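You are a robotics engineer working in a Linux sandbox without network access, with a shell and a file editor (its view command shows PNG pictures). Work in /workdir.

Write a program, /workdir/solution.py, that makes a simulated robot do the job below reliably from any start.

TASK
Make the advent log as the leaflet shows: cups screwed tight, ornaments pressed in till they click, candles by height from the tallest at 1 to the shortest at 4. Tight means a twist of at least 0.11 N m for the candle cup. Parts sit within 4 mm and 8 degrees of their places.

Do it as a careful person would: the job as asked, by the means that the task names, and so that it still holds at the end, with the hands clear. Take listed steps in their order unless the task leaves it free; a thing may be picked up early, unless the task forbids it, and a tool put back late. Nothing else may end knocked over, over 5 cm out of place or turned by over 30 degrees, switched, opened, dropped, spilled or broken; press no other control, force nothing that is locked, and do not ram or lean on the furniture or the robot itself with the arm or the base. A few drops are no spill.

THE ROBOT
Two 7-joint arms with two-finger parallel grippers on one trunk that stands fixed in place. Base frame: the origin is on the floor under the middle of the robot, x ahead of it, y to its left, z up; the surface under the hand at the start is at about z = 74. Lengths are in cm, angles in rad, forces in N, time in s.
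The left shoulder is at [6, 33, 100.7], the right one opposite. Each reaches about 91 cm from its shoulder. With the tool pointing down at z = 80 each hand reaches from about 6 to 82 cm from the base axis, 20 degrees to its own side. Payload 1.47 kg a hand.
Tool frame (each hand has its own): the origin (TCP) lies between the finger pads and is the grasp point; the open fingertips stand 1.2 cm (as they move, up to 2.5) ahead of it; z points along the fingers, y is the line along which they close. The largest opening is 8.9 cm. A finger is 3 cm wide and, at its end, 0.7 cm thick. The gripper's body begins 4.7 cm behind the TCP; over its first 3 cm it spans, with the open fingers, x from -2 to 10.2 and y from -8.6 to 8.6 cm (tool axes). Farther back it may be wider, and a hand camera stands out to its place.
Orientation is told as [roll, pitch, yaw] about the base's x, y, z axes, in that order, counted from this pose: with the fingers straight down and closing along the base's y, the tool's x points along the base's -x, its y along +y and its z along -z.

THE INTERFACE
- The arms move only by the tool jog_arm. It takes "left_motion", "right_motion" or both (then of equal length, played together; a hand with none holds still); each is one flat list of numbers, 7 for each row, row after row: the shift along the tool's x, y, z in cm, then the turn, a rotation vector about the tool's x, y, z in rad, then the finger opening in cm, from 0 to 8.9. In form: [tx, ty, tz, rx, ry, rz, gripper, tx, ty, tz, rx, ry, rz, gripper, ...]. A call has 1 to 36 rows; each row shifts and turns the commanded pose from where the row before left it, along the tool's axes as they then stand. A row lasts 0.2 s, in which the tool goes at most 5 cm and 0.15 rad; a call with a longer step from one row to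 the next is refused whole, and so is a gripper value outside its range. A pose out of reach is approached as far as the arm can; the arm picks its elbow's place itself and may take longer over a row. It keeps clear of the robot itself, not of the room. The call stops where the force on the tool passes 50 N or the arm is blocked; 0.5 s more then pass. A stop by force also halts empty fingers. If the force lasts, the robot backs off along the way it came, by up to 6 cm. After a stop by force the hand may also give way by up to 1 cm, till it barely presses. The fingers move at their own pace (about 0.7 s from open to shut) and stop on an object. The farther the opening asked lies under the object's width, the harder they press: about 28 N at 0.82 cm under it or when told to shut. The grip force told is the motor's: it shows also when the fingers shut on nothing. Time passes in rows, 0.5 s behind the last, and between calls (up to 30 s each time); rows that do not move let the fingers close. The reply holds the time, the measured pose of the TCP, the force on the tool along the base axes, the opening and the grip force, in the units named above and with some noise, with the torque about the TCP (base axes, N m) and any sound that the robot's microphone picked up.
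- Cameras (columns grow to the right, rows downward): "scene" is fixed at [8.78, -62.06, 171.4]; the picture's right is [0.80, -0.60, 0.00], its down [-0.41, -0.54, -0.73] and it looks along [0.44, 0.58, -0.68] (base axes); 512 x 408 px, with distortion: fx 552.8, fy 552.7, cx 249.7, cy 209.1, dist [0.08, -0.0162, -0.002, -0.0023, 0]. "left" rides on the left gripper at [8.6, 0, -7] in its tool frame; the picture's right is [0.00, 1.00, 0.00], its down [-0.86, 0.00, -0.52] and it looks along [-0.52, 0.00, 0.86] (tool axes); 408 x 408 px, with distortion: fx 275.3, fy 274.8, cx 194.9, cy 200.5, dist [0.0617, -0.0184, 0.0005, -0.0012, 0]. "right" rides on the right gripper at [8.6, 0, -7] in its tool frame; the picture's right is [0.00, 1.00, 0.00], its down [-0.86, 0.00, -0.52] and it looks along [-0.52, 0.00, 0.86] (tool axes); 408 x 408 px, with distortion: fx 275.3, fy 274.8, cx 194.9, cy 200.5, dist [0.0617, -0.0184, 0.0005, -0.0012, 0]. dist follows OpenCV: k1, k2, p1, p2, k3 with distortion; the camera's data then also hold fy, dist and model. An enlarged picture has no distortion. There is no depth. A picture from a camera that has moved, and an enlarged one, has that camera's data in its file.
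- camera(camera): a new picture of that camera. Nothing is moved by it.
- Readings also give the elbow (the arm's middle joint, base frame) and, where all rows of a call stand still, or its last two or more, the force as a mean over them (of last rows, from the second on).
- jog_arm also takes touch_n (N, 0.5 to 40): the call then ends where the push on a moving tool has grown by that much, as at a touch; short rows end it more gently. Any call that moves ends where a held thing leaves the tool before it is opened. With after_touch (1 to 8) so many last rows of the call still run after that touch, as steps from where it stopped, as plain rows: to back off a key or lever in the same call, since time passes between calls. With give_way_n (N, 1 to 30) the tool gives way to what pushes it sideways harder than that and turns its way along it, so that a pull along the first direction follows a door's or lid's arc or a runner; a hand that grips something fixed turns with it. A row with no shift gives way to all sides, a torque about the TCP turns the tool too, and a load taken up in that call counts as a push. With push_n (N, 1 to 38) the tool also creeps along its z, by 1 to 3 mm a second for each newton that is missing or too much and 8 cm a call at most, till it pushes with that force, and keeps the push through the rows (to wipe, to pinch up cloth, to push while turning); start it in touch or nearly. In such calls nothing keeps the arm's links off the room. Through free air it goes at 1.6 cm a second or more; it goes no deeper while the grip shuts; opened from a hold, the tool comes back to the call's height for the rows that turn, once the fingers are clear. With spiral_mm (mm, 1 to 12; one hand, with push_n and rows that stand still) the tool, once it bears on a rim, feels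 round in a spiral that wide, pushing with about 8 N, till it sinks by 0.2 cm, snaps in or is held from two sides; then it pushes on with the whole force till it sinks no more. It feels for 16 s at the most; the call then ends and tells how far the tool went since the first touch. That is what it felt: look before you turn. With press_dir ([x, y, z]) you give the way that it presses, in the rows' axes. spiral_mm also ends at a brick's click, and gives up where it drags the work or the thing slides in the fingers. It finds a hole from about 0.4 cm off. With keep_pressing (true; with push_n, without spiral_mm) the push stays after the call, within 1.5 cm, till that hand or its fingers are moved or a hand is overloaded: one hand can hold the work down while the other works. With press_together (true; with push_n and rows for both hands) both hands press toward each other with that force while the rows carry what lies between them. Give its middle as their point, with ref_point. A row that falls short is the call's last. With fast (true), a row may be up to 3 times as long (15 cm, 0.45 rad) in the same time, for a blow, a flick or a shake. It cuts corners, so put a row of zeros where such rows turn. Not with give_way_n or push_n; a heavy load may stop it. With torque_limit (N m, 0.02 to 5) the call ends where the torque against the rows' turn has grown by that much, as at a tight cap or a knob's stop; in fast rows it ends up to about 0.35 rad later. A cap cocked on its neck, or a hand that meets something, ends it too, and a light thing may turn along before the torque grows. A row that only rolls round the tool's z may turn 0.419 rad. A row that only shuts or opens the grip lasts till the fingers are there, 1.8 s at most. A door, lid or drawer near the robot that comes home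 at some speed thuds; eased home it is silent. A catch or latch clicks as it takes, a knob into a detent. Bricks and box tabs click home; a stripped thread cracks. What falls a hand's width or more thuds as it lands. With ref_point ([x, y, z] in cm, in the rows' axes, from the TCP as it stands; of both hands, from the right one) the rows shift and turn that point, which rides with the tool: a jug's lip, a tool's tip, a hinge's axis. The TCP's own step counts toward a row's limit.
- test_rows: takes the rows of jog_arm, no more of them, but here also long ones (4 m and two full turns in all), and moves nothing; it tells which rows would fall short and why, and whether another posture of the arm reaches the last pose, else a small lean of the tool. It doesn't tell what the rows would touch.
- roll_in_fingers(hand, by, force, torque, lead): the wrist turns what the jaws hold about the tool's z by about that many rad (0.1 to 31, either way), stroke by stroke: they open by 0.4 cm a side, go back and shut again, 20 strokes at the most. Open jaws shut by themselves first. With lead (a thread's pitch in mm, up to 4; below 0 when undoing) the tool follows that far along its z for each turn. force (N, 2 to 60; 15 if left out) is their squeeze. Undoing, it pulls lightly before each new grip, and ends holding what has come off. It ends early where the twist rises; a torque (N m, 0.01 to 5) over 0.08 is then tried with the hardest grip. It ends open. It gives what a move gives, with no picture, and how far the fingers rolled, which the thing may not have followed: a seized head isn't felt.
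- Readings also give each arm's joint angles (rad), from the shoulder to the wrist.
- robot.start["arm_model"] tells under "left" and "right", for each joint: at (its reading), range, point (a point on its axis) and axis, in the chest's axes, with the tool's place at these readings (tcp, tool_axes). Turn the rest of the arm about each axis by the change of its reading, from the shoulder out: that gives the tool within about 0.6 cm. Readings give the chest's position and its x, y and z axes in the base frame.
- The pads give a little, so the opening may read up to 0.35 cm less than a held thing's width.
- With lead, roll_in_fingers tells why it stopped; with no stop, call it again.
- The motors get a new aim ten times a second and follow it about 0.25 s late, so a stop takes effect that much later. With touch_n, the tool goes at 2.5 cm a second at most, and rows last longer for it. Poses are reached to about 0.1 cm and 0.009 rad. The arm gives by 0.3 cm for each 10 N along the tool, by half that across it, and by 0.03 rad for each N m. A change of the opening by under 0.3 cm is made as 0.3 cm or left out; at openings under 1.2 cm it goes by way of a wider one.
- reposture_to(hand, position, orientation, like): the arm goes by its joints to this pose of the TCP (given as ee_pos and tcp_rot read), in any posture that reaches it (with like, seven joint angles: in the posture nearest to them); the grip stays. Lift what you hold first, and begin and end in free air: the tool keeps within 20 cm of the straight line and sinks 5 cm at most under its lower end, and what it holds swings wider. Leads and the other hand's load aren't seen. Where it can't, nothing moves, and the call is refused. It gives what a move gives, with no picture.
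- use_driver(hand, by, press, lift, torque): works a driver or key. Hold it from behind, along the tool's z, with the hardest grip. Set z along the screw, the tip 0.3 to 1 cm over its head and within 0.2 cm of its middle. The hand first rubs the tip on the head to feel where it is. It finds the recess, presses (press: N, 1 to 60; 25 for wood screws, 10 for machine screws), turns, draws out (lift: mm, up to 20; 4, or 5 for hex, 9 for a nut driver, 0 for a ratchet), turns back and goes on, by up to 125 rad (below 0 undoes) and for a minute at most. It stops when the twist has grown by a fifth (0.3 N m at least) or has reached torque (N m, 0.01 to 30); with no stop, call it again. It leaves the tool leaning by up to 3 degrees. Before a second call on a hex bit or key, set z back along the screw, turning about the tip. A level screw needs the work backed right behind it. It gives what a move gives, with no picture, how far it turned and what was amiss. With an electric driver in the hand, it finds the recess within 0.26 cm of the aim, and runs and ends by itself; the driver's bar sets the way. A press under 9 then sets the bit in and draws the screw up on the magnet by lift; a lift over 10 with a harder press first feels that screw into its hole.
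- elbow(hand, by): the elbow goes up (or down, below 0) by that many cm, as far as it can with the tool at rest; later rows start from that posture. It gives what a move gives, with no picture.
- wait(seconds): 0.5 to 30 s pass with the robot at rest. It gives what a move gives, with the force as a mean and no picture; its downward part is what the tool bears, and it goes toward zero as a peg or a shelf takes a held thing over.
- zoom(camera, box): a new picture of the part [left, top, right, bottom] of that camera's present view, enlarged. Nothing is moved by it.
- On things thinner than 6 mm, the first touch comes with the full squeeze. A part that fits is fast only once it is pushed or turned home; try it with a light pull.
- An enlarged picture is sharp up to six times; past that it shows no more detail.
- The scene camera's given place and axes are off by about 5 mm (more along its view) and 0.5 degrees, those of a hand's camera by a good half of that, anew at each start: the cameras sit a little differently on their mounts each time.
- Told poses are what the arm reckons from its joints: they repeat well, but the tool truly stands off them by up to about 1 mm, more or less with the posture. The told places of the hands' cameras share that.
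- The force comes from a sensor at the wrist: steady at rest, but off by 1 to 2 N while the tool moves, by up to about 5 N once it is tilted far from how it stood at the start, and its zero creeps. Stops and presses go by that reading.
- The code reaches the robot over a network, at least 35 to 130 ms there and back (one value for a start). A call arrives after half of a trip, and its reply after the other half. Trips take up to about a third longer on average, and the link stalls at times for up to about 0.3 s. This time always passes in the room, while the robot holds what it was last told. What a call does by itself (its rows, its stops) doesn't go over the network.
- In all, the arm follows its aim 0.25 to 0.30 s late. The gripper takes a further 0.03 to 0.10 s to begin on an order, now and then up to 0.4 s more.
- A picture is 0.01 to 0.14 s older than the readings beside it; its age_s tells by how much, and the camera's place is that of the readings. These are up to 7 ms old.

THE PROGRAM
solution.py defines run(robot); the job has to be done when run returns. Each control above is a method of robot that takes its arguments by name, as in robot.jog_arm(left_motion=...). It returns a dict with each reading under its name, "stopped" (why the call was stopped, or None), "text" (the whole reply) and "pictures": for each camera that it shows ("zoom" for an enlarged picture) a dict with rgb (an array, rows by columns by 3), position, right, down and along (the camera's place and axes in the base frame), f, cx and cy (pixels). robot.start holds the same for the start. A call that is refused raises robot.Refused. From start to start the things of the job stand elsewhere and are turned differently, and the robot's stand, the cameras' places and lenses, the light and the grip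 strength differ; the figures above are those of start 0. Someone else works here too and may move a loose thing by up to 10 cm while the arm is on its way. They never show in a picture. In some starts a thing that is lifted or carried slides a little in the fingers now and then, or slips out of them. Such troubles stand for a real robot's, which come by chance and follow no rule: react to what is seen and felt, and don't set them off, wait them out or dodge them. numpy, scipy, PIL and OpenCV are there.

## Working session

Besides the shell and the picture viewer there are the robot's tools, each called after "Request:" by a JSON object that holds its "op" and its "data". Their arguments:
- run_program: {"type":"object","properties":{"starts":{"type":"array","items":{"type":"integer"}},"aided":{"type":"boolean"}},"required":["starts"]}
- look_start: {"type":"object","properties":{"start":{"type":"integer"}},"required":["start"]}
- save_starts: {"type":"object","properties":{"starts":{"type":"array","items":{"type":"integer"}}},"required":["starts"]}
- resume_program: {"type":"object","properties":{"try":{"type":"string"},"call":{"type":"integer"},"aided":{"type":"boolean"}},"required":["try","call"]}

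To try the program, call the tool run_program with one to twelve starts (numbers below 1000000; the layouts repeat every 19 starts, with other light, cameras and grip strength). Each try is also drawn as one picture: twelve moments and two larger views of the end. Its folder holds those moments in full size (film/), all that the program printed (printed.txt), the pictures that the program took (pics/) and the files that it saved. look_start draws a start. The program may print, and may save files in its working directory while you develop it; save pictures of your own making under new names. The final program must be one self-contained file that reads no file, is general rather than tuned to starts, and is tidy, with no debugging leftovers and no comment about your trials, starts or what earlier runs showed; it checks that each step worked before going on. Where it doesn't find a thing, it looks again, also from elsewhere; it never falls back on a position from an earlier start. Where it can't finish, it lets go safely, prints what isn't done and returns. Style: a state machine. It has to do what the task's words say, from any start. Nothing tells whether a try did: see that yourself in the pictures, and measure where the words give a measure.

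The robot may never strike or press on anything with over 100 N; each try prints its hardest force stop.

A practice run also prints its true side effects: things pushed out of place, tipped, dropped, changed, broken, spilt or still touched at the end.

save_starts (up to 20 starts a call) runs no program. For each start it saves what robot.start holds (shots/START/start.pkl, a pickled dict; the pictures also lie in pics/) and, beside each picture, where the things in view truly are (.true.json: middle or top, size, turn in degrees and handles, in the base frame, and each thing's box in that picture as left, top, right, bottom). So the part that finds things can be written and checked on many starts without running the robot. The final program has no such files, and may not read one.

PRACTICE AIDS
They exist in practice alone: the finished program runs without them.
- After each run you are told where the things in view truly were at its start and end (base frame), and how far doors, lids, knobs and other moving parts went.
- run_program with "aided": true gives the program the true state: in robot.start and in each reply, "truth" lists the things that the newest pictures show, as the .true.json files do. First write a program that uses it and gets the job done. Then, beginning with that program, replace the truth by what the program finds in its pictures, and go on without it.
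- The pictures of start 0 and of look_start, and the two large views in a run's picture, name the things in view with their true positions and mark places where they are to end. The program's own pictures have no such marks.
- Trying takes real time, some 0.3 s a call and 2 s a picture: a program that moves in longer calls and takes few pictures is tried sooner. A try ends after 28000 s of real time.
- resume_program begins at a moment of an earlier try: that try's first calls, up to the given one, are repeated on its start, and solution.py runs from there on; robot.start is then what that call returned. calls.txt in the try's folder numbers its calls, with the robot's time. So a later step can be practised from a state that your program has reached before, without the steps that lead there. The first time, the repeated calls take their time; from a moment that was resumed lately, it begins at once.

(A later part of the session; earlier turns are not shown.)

```bash
cd /workdir && ls && wc -l src/*.py
```

```text
__pycache__
build.sh
chk.py
dbg.py
dev.py
devlib.py
dlib.py
ds.py
e1.py
e2.py
e3.py
e60.py
e61.py
e62.py
ed.py
exp.py
final_024.py
final_029.py
final_030.py
final_031.py
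hl.py
kin.py
lg.sh
lw.py
mont.py
pics
pz.py
r024.txt
r025.txt
r030.txt
runs
sh.sh
shots
solution.py
src
src_019_backup
src_021_backup
src_023_backup
src_024_backup
src_029_backup
src_030_backup
src_031_backup
start0
sv.py
sv029
t1.py
t10.py
t11.py
t12.py
t13.py
t14.py
t15.py
t16.py
t17.py
t18.py
t19.py
t2.py
t20.py
t21.py
t22.py
t23.py
t24.py
t25.py
t26.py
t27.py
t28.py
t29.py
t3.py
t30.py
t31.py
t32.py
t33.py
t34.py
t35.py
t4.py
t40.py
t41.py
t42.py
t43.py
t44.py
t45.py
t46.py
t47.py
t48.py
t49.py
t5.py
t50.py
t51.py
t52.py
t53.py
t54.py
t55.py
t56.py
t57.py
t58.py
t59.py
t6.py
t60.py
t61.py
t62.py
t63.py
t64.py
t65.py
t66.py
t67.py
t68.py
t69.py
t7.py
t70.py
t71.py
t72.py
t8.py
t9.py
unused.py
v
v330
x1.py
x2.py
x3.py
x4.py
x5.py
x6.py
   143 src/a_head.py
    87 src/b_parts.py
   106 src/c_view.py
   303 src/d_scene.py
   345 src/e_find.py
   249 src/f_arm.py
   493 src/g_plan.py
   180 src/h_bench.py
   379 src/i_job.py
  2285 total
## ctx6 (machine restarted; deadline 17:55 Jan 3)
TODO list of ctx5 written. sv.py runs/016_start* = real-survey dataset test (all OK). Run 017 (aided 0,4,10,11,6,18): start 0 completed. lg.sh output is LONG - always grep/head.
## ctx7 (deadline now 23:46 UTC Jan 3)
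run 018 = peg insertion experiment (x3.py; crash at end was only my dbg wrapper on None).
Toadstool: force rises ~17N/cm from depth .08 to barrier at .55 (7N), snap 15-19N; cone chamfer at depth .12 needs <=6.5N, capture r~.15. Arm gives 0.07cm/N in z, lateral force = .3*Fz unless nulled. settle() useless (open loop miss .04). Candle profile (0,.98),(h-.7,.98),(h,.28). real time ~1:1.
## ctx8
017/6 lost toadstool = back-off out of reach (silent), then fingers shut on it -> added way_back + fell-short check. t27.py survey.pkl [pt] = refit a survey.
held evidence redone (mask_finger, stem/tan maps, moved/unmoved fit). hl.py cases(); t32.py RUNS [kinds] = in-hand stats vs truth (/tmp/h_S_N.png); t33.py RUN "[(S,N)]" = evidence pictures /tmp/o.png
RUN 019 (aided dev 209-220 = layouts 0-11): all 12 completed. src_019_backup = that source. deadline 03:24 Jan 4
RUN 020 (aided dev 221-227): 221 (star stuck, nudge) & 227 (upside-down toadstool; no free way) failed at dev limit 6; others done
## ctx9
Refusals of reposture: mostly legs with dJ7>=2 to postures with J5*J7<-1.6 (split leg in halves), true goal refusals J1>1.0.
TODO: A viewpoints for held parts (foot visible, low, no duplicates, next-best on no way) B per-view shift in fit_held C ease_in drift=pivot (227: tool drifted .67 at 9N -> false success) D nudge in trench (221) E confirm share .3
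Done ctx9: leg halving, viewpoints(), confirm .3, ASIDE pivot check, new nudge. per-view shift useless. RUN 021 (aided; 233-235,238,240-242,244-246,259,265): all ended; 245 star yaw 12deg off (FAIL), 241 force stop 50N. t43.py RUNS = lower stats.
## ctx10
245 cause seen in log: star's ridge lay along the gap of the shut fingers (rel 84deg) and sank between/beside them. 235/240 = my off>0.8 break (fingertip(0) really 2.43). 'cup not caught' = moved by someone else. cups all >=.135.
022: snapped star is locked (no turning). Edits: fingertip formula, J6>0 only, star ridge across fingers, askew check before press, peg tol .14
## ctx11
RUN 024 = first FINAL unaided build (src_024_backup), starts 300-311
RUN 024 (FINAL, 300-311): all 12 printed made, no side effects, 0 force stops. troubles: 301 carry x1; 303 cup 2 not tight; 304 grasp fingers; 310 nudge x2, carry x2
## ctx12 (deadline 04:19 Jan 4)
RUN 025 (FINAL unchanged, 312-323): all 12 done (r025.txt chk ok), side effects none; force stops 50N x1 in 317, 318, 320; troubles: 314 star moved, 317 align camera, 319 cup not caught, 320 align cup badly, 321 cup 3 not tight, 322 toad moved, 323 grasp fingers. Tally 24 of 24.
solution.py is DEV during run 026; restore with cp final_024.py solution.py
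RUN 026 (aided dev 317,318,320,321,323,303,304,310): all done, 0 force stops. Layout 0 'fingers did not get' + 310 nudge x5: star side point at tool (3,+-1.4,-4.8) = body front edge, rounded off in body_balls. solution.py restored.
solution.py = x5.py experiment (restore!)
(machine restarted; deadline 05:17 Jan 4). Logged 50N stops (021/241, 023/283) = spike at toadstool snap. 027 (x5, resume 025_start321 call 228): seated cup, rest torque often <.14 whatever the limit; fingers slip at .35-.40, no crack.
PLAN: (1) screw: limit grows .02 per stop, accept after 5 stops in a row; (2) body front-edge balls; (3) shun failed nudge pose; then final build + 12 new starts (324+)
ctx12 edits (screw stops, body edge balls, nudge shun) are in src/; solution.py still final_024. 028: undo torque ~.18 at usual stop; 5 rising stops seat further
RUN 029 = FINAL build with ctx12 edits (final_029.py), starts 324-335; fallback final_024.py (24/24)
RUN 029 (324-332,340-342): 11 made; 330 FAILED: 'the marks on the log are not clear' x16, nothing moved. force stops 328 (50N), 329 (54N); 332 carry x1. pics of 330 copied to v330/
find_log rewritten (wood+brass, 3 places, ranked by marks); t65.py tests on sv029/
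## ctx13
find_log now ranks by disc score + marks fit
golden-only brass before the log (phantom cups/stars under overexposure, t68.py GAINS dirs; t69.py close fits)
RUN 030 = FINAL build final_030.py (exposure fixes): 330, 333-339, 343-346
RUN 030: 12/12 made (r030.txt), side effects none; force stops 50N in 330, 335; troubles: 330 marks x1 + carry x1; 333 cup not caught, star not where; 339 carry x2; 345 cup moved
after 030: find_log(close) guesses added (330's first survey retry)
RUN 031 = FINAL build final_031.py (close guesses, stop reasons printed): 347-358; fallback final_030.py (12/12)
RUN 031 (347-351,354,359-361,366-368): 11 made; 360 FAILED (cup 1 does not get tight x3, 90 rounds; cup 0.77 off stud at seated height, after a slip in carry). 348 force stop 50N with snap; 367 release x1
360: cup was UPSIDE DOWN (pics of calls 397+), survey took it as upright; planner had no move for an inverted cup -> endless nudge loop (nudges don't trigger give_up). pz.py zooms(dir) maps call->picture
PLAN: (a) base grip for inverted cup, (b) flip check in close-ups (t72.py), (c) nudges count to give_up; test every kind x resting pose has a plan; resume 031_start360 at 343 / 700
```

```bash
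cd /workdir && cat src/g_plan.py
```

```text
# ---------------------------------------------------------------- room to move

PAD_MARGIN, BODY_MARGIN, ARM_MARGIN = 0.1, 0.4, 1.0
BACK_WALL = 97.0
FAR = 4.0
BACK_OFF, ABOVE = 7.0, 4.0


class Room:
    """What an arm has to keep clear of, and tool poses that it had better not use again."""

    def __init__(self, solids, balls=(), shunned=()):
        self.solids, self.balls, self.shunned = solids, balls, shunned

    def gap(self, balls):
        """The least distance of each set of balls from anything, up to FAR."""
        x, y, z, radius = balls.reshape(-1, 4).T.astype(np.float32)
        gap = np.minimum(np.minimum(z - TABLE + 0.05, BACK_WALL - x) - radius, FAR)
        points, low, size = np.stack([x, y, z], 1), z - radius - FAR, radius + FAR
        for solid in self.solids:
            extent = np.abs(solid.pose.R) @ (solid.half if len(solid.half) == 3 else (solid.half[0], *solid.half))
            (cx, cy, cz), (ex, ey, ez) = solid.pose.p, extent
            near = np.flatnonzero((low < cz + ez) & (abs(x - cx) < size + ex) & (abs(y - cy) < size + ey))
            gap[near] = np.minimum(gap[near], solid.distance(points[near]) - radius[near])
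        if len(self.balls):
            near = np.flatnonzero((radius > 1.5) & np.all(abs(points - self.balls[:, :3].mean(0))
                                                         < np.ptp(self.balls[:, :3], axis=0) + 12, 1))
            apart = cdist(points[near], self.balls[:, :3]) - self.balls[:, 3] - 1.5
            gap[near] = np.minimum(gap[near], apart.min(1) - radius[near])
        return gap.reshape(balls.shape[:-1]).min(-1)

    def reluctance(self, p, R):
        """The extra cost of tool poses that are much like shunned ones."""
        return sum(2.5 * ((np.linalg.norm(p - tool.p, axis=-1) < 2) & (np.sum(R * tool.R, (-2, -1)) > 2.8))
                   for tool in self.shunned)


def padded_hand(width, load=None):
    """The hand's balls with their margins, and those of what it holds."""
    balls = [pad_balls(width) + [0, 0, 0, PAD_MARGIN], body_balls(width) + [0, 0, 0, BODY_MARGIN]]
    return np.vstack(balls + ([] if load is None else [load]))


def part_balls(kind, pose):
    """A part in that pose, as balls."""
    balls = []
    for solid in kind.solids:
        radius, half = solid.half
        reach = max(half - radius / 2, 0)
        centres = (pose @ solid.pose)(np.outer(np.linspace(-reach, reach, 1 + math.ceil(2 * reach)), UP))
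        balls.append(np.c_[centres, np.full(len(centres), radius)])
    return np.vstack(balls)


def posture_gaps(arm, room, q, hand):
    p, R, _, _ = arm.forward(q)
    return np.minimum(room.gap(placed_balls(hand, p, R)), room.gap(arm.arm_balls(q)) - ARM_MARGIN)


def postures(arm, room, p, R):
    """For tool poses: a posture for each, and its strain (infinite where there is none with room for the arm)."""
    q, reached = arm.inverse(p, R)
    reached &= room.gap(arm.arm_balls(q)) > ARM_MARGIN
    return q, np.where(reached, arm.strain(q), np.inf)


def line_posture(arm, room, q, goal, hand=None):
    """The posture after a straight move of the tool from posture q; None if the move does not work."""
    p = np.linspace(arm.tool_at(q).p, goal.p, 5)[1:]
    R = np.tile(goal.R, (len(p), 1, 1))
    path, reached = arm.inverse(p, R, q)
    inside = np.all(arm.spare(path) > 0.03) and 0.5 < path[:, 3].min() and path[:, 3].max() < 3.05
    clear = hand is None or (room.gap(placed_balls(hand, p, R)).min() > -0.05
                             and room.gap(arm.arm_balls(path)).min() > ARM_MARGIN - 0.05)
    return path[-1] if reached.all() and inside and clear else None


def way_back(arm, room, opening):
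    """Where the hand can withdraw to from what it lets go: back along its axis or, failing that, more upward."""
    back, inward = -arm.aim.axis, unit((arm.shoulder - arm.aim.p) * [1, 1, 0])
    goals = [arm.aim.shifted(BACK_OFF * unit(way)) for way in (back, back + UP, back + inward / 2, UP, UP + inward / 2)]
    return next((goal for hand in (padded_hand(opening), None) for goal in goals
                 if line_posture(arm, room, arm.q, goal, hand) is not None), goals[0])


def shifted_postures(arm, q, shifts):
    """The postures with the tool shifted in these ways, and which of them the arm can take."""
    pose = arm.tool_at(q)
    options, reached = arm.inverse(pose.p + shifts, np.tile(pose.R, (len(shifts), 1, 1)), q)
    return options, reached & (arm.spare(options) > 0.02) & (options[:, 3] > 0.6)


def raised(arm, q, height):
    """A posture with the tool that much higher, drawn back toward the shoulder as far as it has to be."""
    back = unit((arm.shoulder - arm.tool_at(q).p) * [1, 1, 0])
    options, possible = shifted_postures(arm, q, UP * height + np.outer([0, 2, 4, 7, 10, 14], back))
    return options[possible][:1]


def find_way(arm, room, start, goal, hand, barred=()):
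    """Postures to pass, joint by joint, from start to goal, without the barred legs; None if there is no way."""
    ends = np.array([start, goal])
    gaps, places = posture_gaps(arm, room, ends, hand), arm.forward(ends)[0]
    least = np.minimum(gaps, 0.6 * gaps) - 0.05

    def clear(a, b):
        path = np.linspace(a, b, 3 + int(np.abs(b - a).max() / 0.04))
        p = arm.forward(path)[0]
        swing = np.linalg.norm(p - np.linspace(p[0], p[-1], len(p)), axis=1).max()
        wanted = np.minimum((least + 0.12 * cdist(p, places)).min(1), 1.8)
        return (swing < 17 and p[:, 2].min() > p[[0, -1], 2].min() - 4
                and np.all(posture_gaps(arm, room, path, hand) > wanted))

    def search(stops):
        stops = np.vstack([ends, np.array(stops)[posture_gaps(arm, room, np.array(stops), hand) > least.min()]])
        lengths = cdist(stops, stops, 'chebyshev') + cdist(*[arm.forward(stops)[0]] * 2) / 25 + 0.4
        for leg in barred:
            lengths[np.ix_(*(cdist(leg, stops, 'chebyshev') < 0.2))] = np.inf
        clear_leg = functools.cache(lambda i, j: clear(stops[i], stops[j]))
        for _ in range(8 * len(stops)):
            reach, before = dijkstra(lengths, indices=0, return_predecessors=True)
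            if np.isinf(reach[1]):
                break
            way = [1]
            while way[0]:
                way.insert(0, before[way[0]])
            blocked = [leg for leg in zip(way, way[1:]) if not clear_leg(*sorted(leg))]
            if not blocked:
                return stops[way[1:]]
            for i, j in blocked:
                lengths[i, j] = lengths[j, i] = np.inf
        return None

    lifted = [q for end in ends for height in (3, 6, 10, 15, 22) for q in raised(arm, end, height)]
    way = search([arm.home, *lifted])
    if way is None:
        high = [arm.home, *(q - np.eye(7)[1] * rise for q in ends for rise in (0.25, 0.5)), *lifted[2::2]]
        mixed = [np.where(joints, a, b) for a, b in itertools.permutations(high, 2)
                 for joints in (np.arange(7) == 0, np.arange(7) == 6)]
        aside = [shifted_postures(arm, end, grid((-9, 0, 9), (-13, 0, 13), (5, 15))) for end in ends]
        way = search([*lifted, *high, *mixed, *(q for options, possible in aside for q in options[possible])])
    return way


def screened(room, point, eyes):
    """How badly things get in the way when the point is seen from each of the eyes, from 0 to 1."""
    along = np.geomspace(1.0, 18, 16)
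    lines = point + unit(eyes - point)[:, None] * along[:, None]
    gaps = [solid.distance(lines) for solid in room.solids]
    gaps.append((cdist(lines.reshape(-1, 3), room.balls[:, :3]) - room.balls[:, 3]).min(1).reshape(lines.shape[:2]))
    return ramp(np.min(gaps, 0) / np.minimum(0.25 * along, 1.5), 1, 0).max(1)


def viewpoints(arm, room, screens, points, seen_from, held):
    """The best few postures for a clear look at the points, across the lines along which they have been seen.

    A held part is looked at from farther off, and from low enough to see its foot."""
    point = np.mean(points, 0)
    poses = [arm.pose] + [viewpoint(point, *way) for way in itertools.product(
        (30, 38) if held else (20, 27, 36), np.radians(np.arange(0, 360, 15)), np.radians((23, 32, 42, 54, 68)))]
    p, R = np.array([pose.p for pose in poses]), np.array([pose.R for pose in poses])
    q, cost = postures(arm, room, p, R)
    q[0], cost[0] = arm.q, 0 if arm.box_round(point, 1, rim=0.3) else np.inf
    eyes = p + R @ CAMERA_ON_TOOL.p
    lines = unit(eyes - point)
    cost += np.linalg.norm(eyes - point, axis=1) / 20 + 0.4 * np.abs(q - arm.q).max(1) + 0.5 * (np.arange(len(q)) > 0)
    cost += 7 * np.mean([screened(screens, each, eyes) for each in points], 0) + 7 * held * ramp(lines[:, 2], 0.5, 0.87)
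    cost += np.where(room.gap(placed_balls(padded_hand(OPEN), p, R)) > 2, 0, np.inf)
    for eye in seen_from:
        alike = lines @ unit(eye - point)
        cost += 5 * alike ** 2 + 6 * ramp(alike, 0.9, 0.98)
    for _ in range(5):
        if np.isfinite(cost.min()):
            best = q[cost.argmin()]
            cost[np.abs(q - best).max(1) < 0.5] = np.inf
            yield best


# ---------------------------------------------------------------- ways to hold a part

SPINS = np.radians(np.arange(0, 360, 15))
LEANS = (0, 7, 14, 22, 32, 45, 55, 63, 69, 75, 83, 92, 103, 115, 130, 145, 160, 180)
PEG_ENTRY = 0.6


@dataclass
class Grip:
    """A place on a part where the pads can close."""
    height: float
    width: float
    depths: tuple           # how far the fingertips may reach past it
    spins: tuple = None     # from which sides, in degrees; None for all
    cost: float = 0.0


def grips_of(kind):
    if kind is STAR:
        return [Grip(8.3, 0.79, (1.0, 2.0), (0, 180)), Grip(9.12, 4.87, (0.15, 0.28, 0.8), (90, 270), 1.0),
                Grip(4.4, 0.55, (0.35, 1.0), None, 1.0), Grip(1.7, 1.55, (0.3, 0.55, 1.0), None, 1.5)]
    if kind in CANDLES:
        return [Grip(max(kind.length - 3.1, 3.0), 1.97, (0.5, 1.0, 1.6))]
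    return [{CUP: Grip(2.7, 2.9, (0.6, 1.2, 1.9)), CONE: Grip(2.5, 2.88, (0.5, 0.85, 1.2)),
             TOADSTOOL: Grip(3.2, 3.28, (0.5, 1.0, 1.5))}[kind]]


@dataclass
class Holds:
    """Tool poses in a part's frame: one row for each way to hold it, one column for each spin round its axis."""
    p: np.ndarray
    R: np.ndarray
    width: np.ndarray
    cost: np.ndarray

    @property
    def lean(self):
        return angle_between(self.R[:, 0, :, 2], -UP)

    def pose(self, index):
        return Pose(self.p[index], self.R[index])


@functools.cache
def holds_of(kind):
    poses, widths, costs = [], [], []
    for grip in grips_of(kind):
        sides = np.where(np.isin(np.degrees(SPINS).round(), grip.spins) | (grip.spins is None), 0, np.inf)
        for lean, side, depth, off in itertools.product(LEANS, (0, np.pi), grip.depths, (0, -0.3, 0.3, -0.7, 0.7)):
            if not (lean in (0, 180) and (side or off)):
                R = turn([0, math.radians(lean), 0]) @ FINGERS_DOWN @ turn(UP * side)
                poses.append(Pose(UP * grip.height - R @ [off, 0, fingertip(grip.width) - depth], R))
                widths.append(grip.width)
                costs.append(sides + grip.cost + min(0.9 / depth, 3.0) + abs(off) + min(lean, 90) / 45)
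    spins = turn(np.outer(SPINS, UP))
    holds = Holds(np.einsum('sij,hj->hsi', spins, [pose.p for pose in poses]),
                  spins @ np.array([pose.R for pose in poses])[:, None], np.array(widths), np.array(costs))
    for width in set(widths):
        rows = holds.width == width
        balls = placed_balls(padded_hand(width + 0.6), holds.p[rows], holds.R[rows])
        gap = np.min([solid.distance(balls[..., :3]) for solid in kind.solids], 0) - balls[..., 3]
        holds.cost[rows] += np.where(gap.min(-1) > -0.05, 0, np.inf)
    return holds


class Station:
    """What each hold costs one arm with the part in one pose, and the posture and opening that go with it."""

    def __init__(self, arm, room, kind, pose, wanted):
        self.arm, self.room, self.kind, self.pose, self.holds = arm, room, kind, pose, holds_of(kind)
        p, R = pose(self.holds.p), pose.R @ self.holds.R
        self.cost, self.opening = np.full(p.shape[:2], np.inf), np.zeros(p.shape[:2])
        self.q = np.zeros((*p.shape[:2], 7))
        wanted = (wanted & np.isfinite(self.holds.cost) & (R[..., 2, 2] < 0.06)
                  & (np.linalg.norm(p - 24 * R[..., 2] - arm.shoulder, axis=-1) < 74))
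        for width in set(self.holds.width):
            rows = wanted & (self.holds.width == width)[:, None]
            rows[rows] = Room([]).gap(placed_balls(padded_hand(width), p[rows], R[rows])) > 0
            shut = room.gap(placed_balls(padded_hand(width), p[rows], R[rows]))
            rows[rows], shut = shut > 0, shut[shut > 0]
            for play, price in ((0.7, 1.5), (1.5, 0.0)):
                gap = np.minimum(shut, room.gap(placed_balls(padded_hand(width + play), p[rows], R[rows])))
                cost = np.where(gap > 0, price + 1.5 * ramp(gap, 0.5, 0), np.inf)
                self.opening[rows] = np.where(cost < self.cost[rows], width + play, self.opening[rows])
                self.cost[rows] = np.minimum(cost, self.cost[rows])
        rows = np.isfinite(self.cost)
        if rows.any():
            self.q[rows], strain = postures(arm, room, p[rows], R[rows])
            self.cost[rows] += strain + 2.5 * (1 + R[rows][:, 2, 2]) + ramp(-arm.side * pose.p[1], 8, 18)
        self.cost += room.reluctance(p, R)

    def tool(self, index):
        return self.pose @ self.holds.pose(index)

    def before(self, index):
        """The posture from which the open hand comes in along its axis; None if it cannot."""
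        tool = self.tool(index)
        return line_posture(self.arm, self.room, self.q[index], tool.shifted(-BACK_OFF * tool.axis),
                            padded_hand(self.opening[index]))

    def above(self, index):
        """The posture with the part lifted clear; None if it cannot be lifted."""
        return line_posture(self.arm, self.room, self.q[index], self.tool(index).shifted(UP * lift_of(self.kind)),
                            padded_hand(self.holds.width[index[0]]))

    def works(self, index):
        if self.before(index) is None or self.above(index) is None:
            self.cost[index] = np.inf
        return np.isfinite(self.cost[index])


def lift_of(kind):
    return 3.2 if kind in CANDLES else 2.4


# ---------------------------------------------------------------- choosing the next move

@dataclass
class Goal:
    """A pose to bring a part to."""
    pose: Pose
    depth: float = 0.0      # how far it has then sunk into a hole or a cup, or over a stud
    slot: Slot = None
    lean: float = np.pi     # how far the hand may lean from the part's axis


@dataclass
class Transfer:
    cost: float
    part: Part
    goal: Goal
    pick: Station
    take: tuple
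    place: Station
    put: tuple

    def passable(self):
        """Whether the arm finds its way to the part, and on with it."""
        arm, room, holds = self.pick.arm, self.pick.room, self.pick.holds
        empty = padded_hand(self.pick.opening[self.take])
        loaded = padded_hand(holds.width[self.take[0]], part_balls(self.part.kind, holds.pose(self.take).inverse()))
        with_part = Room(room.solids + self.part.solids, room.balls)
        return (find_way(arm, with_part, arm.home, self.pick.before(self.take), empty) is not None
                and find_way(arm, room, self.pick.above(self.take), self.place.above(self.put), loaded) is not None)


def best_transfer(part, goal, pick):
    """The cheapest hold that works both where the part is and at its goal; None if there is none."""
    rows = np.isfinite(pick.cost).any(1) & (pick.holds.lean < goal.lean)
    if not rows.any():
        return None
    place = Station(pick.arm, pick.room, part.kind, goal.pose, rows[:, None])
    keyed = part.kind is STAR and (goal.slot or not goal.depth)
    spins = np.arange(len(SPINS))
    extra = np.where(bool(keyed) & ((spins[:, None] - spins) % (len(SPINS) // 2) > 0), np.inf, 0)
    extra = extra + 0.1 * np.abs(pick.q[:, :, None, 6] - place.q[:, None, :, 6])
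    for _ in range(60):
        cost = (pick.cost + pick.holds.cost)[:, :, None] + place.cost[:, None, :] + extra
        hold, take, put = peak(-cost)
        if not np.isfinite(cost[hold, take, put]):
            break
        if pick.works((hold, take)) and place.works((hold, put)):
            return Transfer(cost[hold, take, put], part, goal, pick, (hold, take), place, (hold, put))
    return None


class Planner:
    """Finds a part's next move: to its slot, else to stand upright elsewhere, to lie better or to lie in the open."""

    def __init__(self, scene, rooms, part):
        self.scene, self.rooms, self.part, self.kind = scene, rooms, part, part.kind
        self.levels = (self.slot_goals, self.upright_goals, self.lying_goals, self.open_goals)

    def picks(self, pose):
        return [Station(arm, room, self.kind, pose, True) for arm, room in self.rooms.items()]

    def start(self):
        return self.picks(self.part.frame)

    def vacant(self, pose):
        return all(np.linalg.norm((part.pose.p - pose.p)[:2]) > 2 for part in self.scene.parts if part is not self.part)

    def slot_goals(self, _):
        rise, depth = {'cup': (THREAD_LENGTH, STUD_HEIGHT - THREAD_LENGTH),
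                       'candle': (0, CUP_RIM - CUP_FLOOR)}.get(self.kind.family, (PEG_LENGTH - PEG_ENTRY, PEG_ENTRY))
        return [Goal(self.scene.seat(slot).shifted(UP * rise), depth, slot, 0.6 if self.kind is CUP else np.pi)
                for slot in self.scene.slots if slot.kind is self.kind and not slot.part
                and (self.kind in CANDLES or self.vacant(self.scene.seat(slot)))]

    def in_the_open(self, arm, R):
        """The goal of resting on the table, turned as given, where there is most room."""
        spots = grid(np.arange(36, 50, 2.0), np.arange(6, 40, 2.0) * arm.side, [TABLE + 1])
        room = np.min([solid.distance(spots) for solid in self.rooms[arm].solids], 0)
        merit = np.minimum(room, 11) - 0.1 * np.linalg.norm(spots - [46, 20 * arm.side, TABLE], axis=1)
        x, y, _ = spots[merit.argmax()] - R[:, 2] * self.kind.length / 2
        return Goal(Pose(np.array([x, y, TABLE - (self.kind.corners @ R[2]).min()]), R))

    def upright_goals(self, arm):
        if self.kind.family in ('cup', 'candle'):
            return [self.in_the_open(arm, np.eye(3))]
        holes = [self.scene.seat(slot) for slot in self.scene.slots if slot.kind.name in HOLES]
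        return [Goal(hole.shifted(UP * (PEG_LENGTH - PEG_ENTRY)), PEG_ENTRY) for hole in holes if self.vacant(hole)]

    def lying_goals(self, arm):
        return [self.in_the_open(arm, leaning(self.kind.lying, heading, np.pi / 2)) for heading in SPINS[::3]]

    def open_goals(self, arm):
        goals = [self.in_the_open(arm, turn(UP * heading) @ self.part.frame.R) for heading in SPINS[::6]]
        return [goal for goal in goals if np.linalg.norm(goal.pose.p - self.part.pose.p) > 6]

    def transfers(self, picks, goals_for):
        found = (best_transfer(self.part, goal, pick) for pick in picks if np.isfinite(pick.cost).any()
                 for goal in goals_for(pick.arm))
        return sorted(filter(None, found), key=lambda transfer: transfer.cost)

    def best(self, level):
        """The cheapest move to a goal of that level from which the part can go on to a better one."""
        for transfer in filter(Transfer.passable, self.transfers(self.start, self.levels[level])):
            if level in (0, 3):
                return transfer
            onward = self.picks(left_at(transfer).frame)
            if any(self.transfers(onward, goals_for) for goals_for in self.levels[:level]):
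                return transfer
        return None


def left_at(transfer):
    """The part as it will rest at its goal."""
    pose = transfer.place.tool(transfer.put) @ transfer.place.holds.pose(transfer.take).inverse()
    if transfer.goal.depth == PEG_ENTRY:
        pose = pose.shifted(UP * (PEG_ENTRY - transfer.part.kind.loose))
    return Part(transfer.part.kind, pose)


@dataclass
class Nudge:
    """A push with the shut fingers: the posture above its start, the tool's pose at its start and its stroke."""
    cost: float
    arm: Arm
    q: np.ndarray
    tool: Pose
    stroke: np.ndarray


def slides(room, part):
    """Shifts over the ground for which the part has room, each with the room that it has then."""
    points = part.pose(part.kind.corners[::3])
    for way, length in itertools.product(turn(np.outer(SPINS, UP))[:, :, 0], (4, 8)):
        path = points + way * np.arange(length + 1)[:, None, None]
        gaps = np.min([solid.distance(path) for solid in room.solids], (0, 2))
        if gaps.min() > min(gaps[0], 0) - 0.25 and np.all(np.abs(path[-1, :, :2] - WORK_AREA.mean(0)) < (25, 48)):
            yield way * length, gaps[-1]


def nudge_for(arm, room, part, shift):
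    """The best way for the arm to push the part by that shift, from behind its middle; None if there is none."""
    way, hand, top = unit(shift), padded_hand(0), part.pose(part.kind.corners)[:, 2].max()
    back, height, yaw, *lean = grid(np.arange(1.5, part.kind.length + 2, 0.5), np.arange(TABLE + 0.3, top - 0.4, 0.3),
                                    np.arange(4) * np.pi / 2 + math.atan2(way[1], way[0]), *[span(0.4, 0.2)] * 2).T
    R = turn(np.c_[(*lean, 0 * yaw)]) @ turn(np.outer(yaw, UP)) @ FINGERS_DOWN
    p = np.c_[part.middle[:2] - np.outer(back, way[:2]), height] - R[:, :, 2] * fingertip(0)
    pads = placed_balls(pad_balls(0), p, R)
    before, after = (np.min([solid.distance(pads[..., :3] + way * k) - pads[..., 3] for solid in part.solids], (0, 2))
                     for k in (0, 1.2))
    rows = np.flatnonzero((before > 0.25) & (after < -0.22))
    stroke, with_part = shift + 0.5 * way, Room(room.solids + part.solids, room.balls)
    for move, around in [(UP * k, with_part) for k in (0, 2, ABOVE)] + [(stroke * k / 6, room) for k in range(1, 7)]:
        rows = rows[around.gap(placed_balls(hand, p[rows] + move, R[rows])) > 0.02]
    if len(rows):
        p, R = p[rows], R[rows]
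        q, strain = postures(arm, room, p + UP * ABOVE, R)
        strain += postures(arm, room, p + stroke, R)[1]
        cost = height[rows] + 2 * np.hypot(*lean)[rows] + strain + room.reluctance(p, R)
        k = cost.argmin()
        if np.isfinite(cost[k]):
            return Nudge(cost[k], arm, q[k], Pose(p[k], R[k]), stroke)
    return None


def best_nudge(planner):
    """A push that brings the planner's part to where it can be taken in most ways; None if there is none."""
    def merit(slide):
        shift, spare = slide
        holds = sum(np.isfinite(pick.cost).sum() for pick in planner.picks(part.frame.shifted(shift)))
        return math.log1p(holds) + 0.3 * min(spare, 4) - 0.1 * np.linalg.norm(shift)

    part, rooms = planner.part, planner.rooms
    for shift, _ in sorted(slides(next(iter(rooms.values())), part), key=merit, reverse=True):
        nudges = [nudge for arm, room in rooms.items() if (nudge := nudge_for(arm, room, part, shift))]
        if nudges:
            return min(nudges, key=lambda nudge: nudge.cost)
    return None


def from_above(arm, room, point, opening, leans, about_own_axis=False):
    """Ways to put the fingertips on a point from above, over nearly a full clockwise turn about the vertical.

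    For each lean: the tool's poses, the postures above them and their strains."""
    heading, turns = math.atan2(*(point - arm.shoulder)[1::-1]), turn(np.outer(np.pi - span(2.8, 0.1), UP))
    for lean in np.radians(leans):
        R = turn([0, -lean, 0]) @ turns if about_own_axis else turns @ turn([0, lean, 0])
        R = turn(UP * heading) @ R @ FINGERS_DOWN
        p = point - R[:, :, 2] * fingertip(opening)
        q, strain = postures(arm, room, p - ABOVE * R[:, :, 2], R)
        strain += postures(arm, room, p, R)[1]
        strain += np.where(room.gap(placed_balls(padded_hand(opening), p, R)) > 0, 10 * lean, np.inf)
        yield [Pose(*pose) for pose in zip(p, R)], q, strain


def longest_run(usable):
    runs = [list(run) for good, run in itertools.groupby(range(len(usable)), usable.__getitem__) if good]
    return max(runs, key=len, default=[])
```

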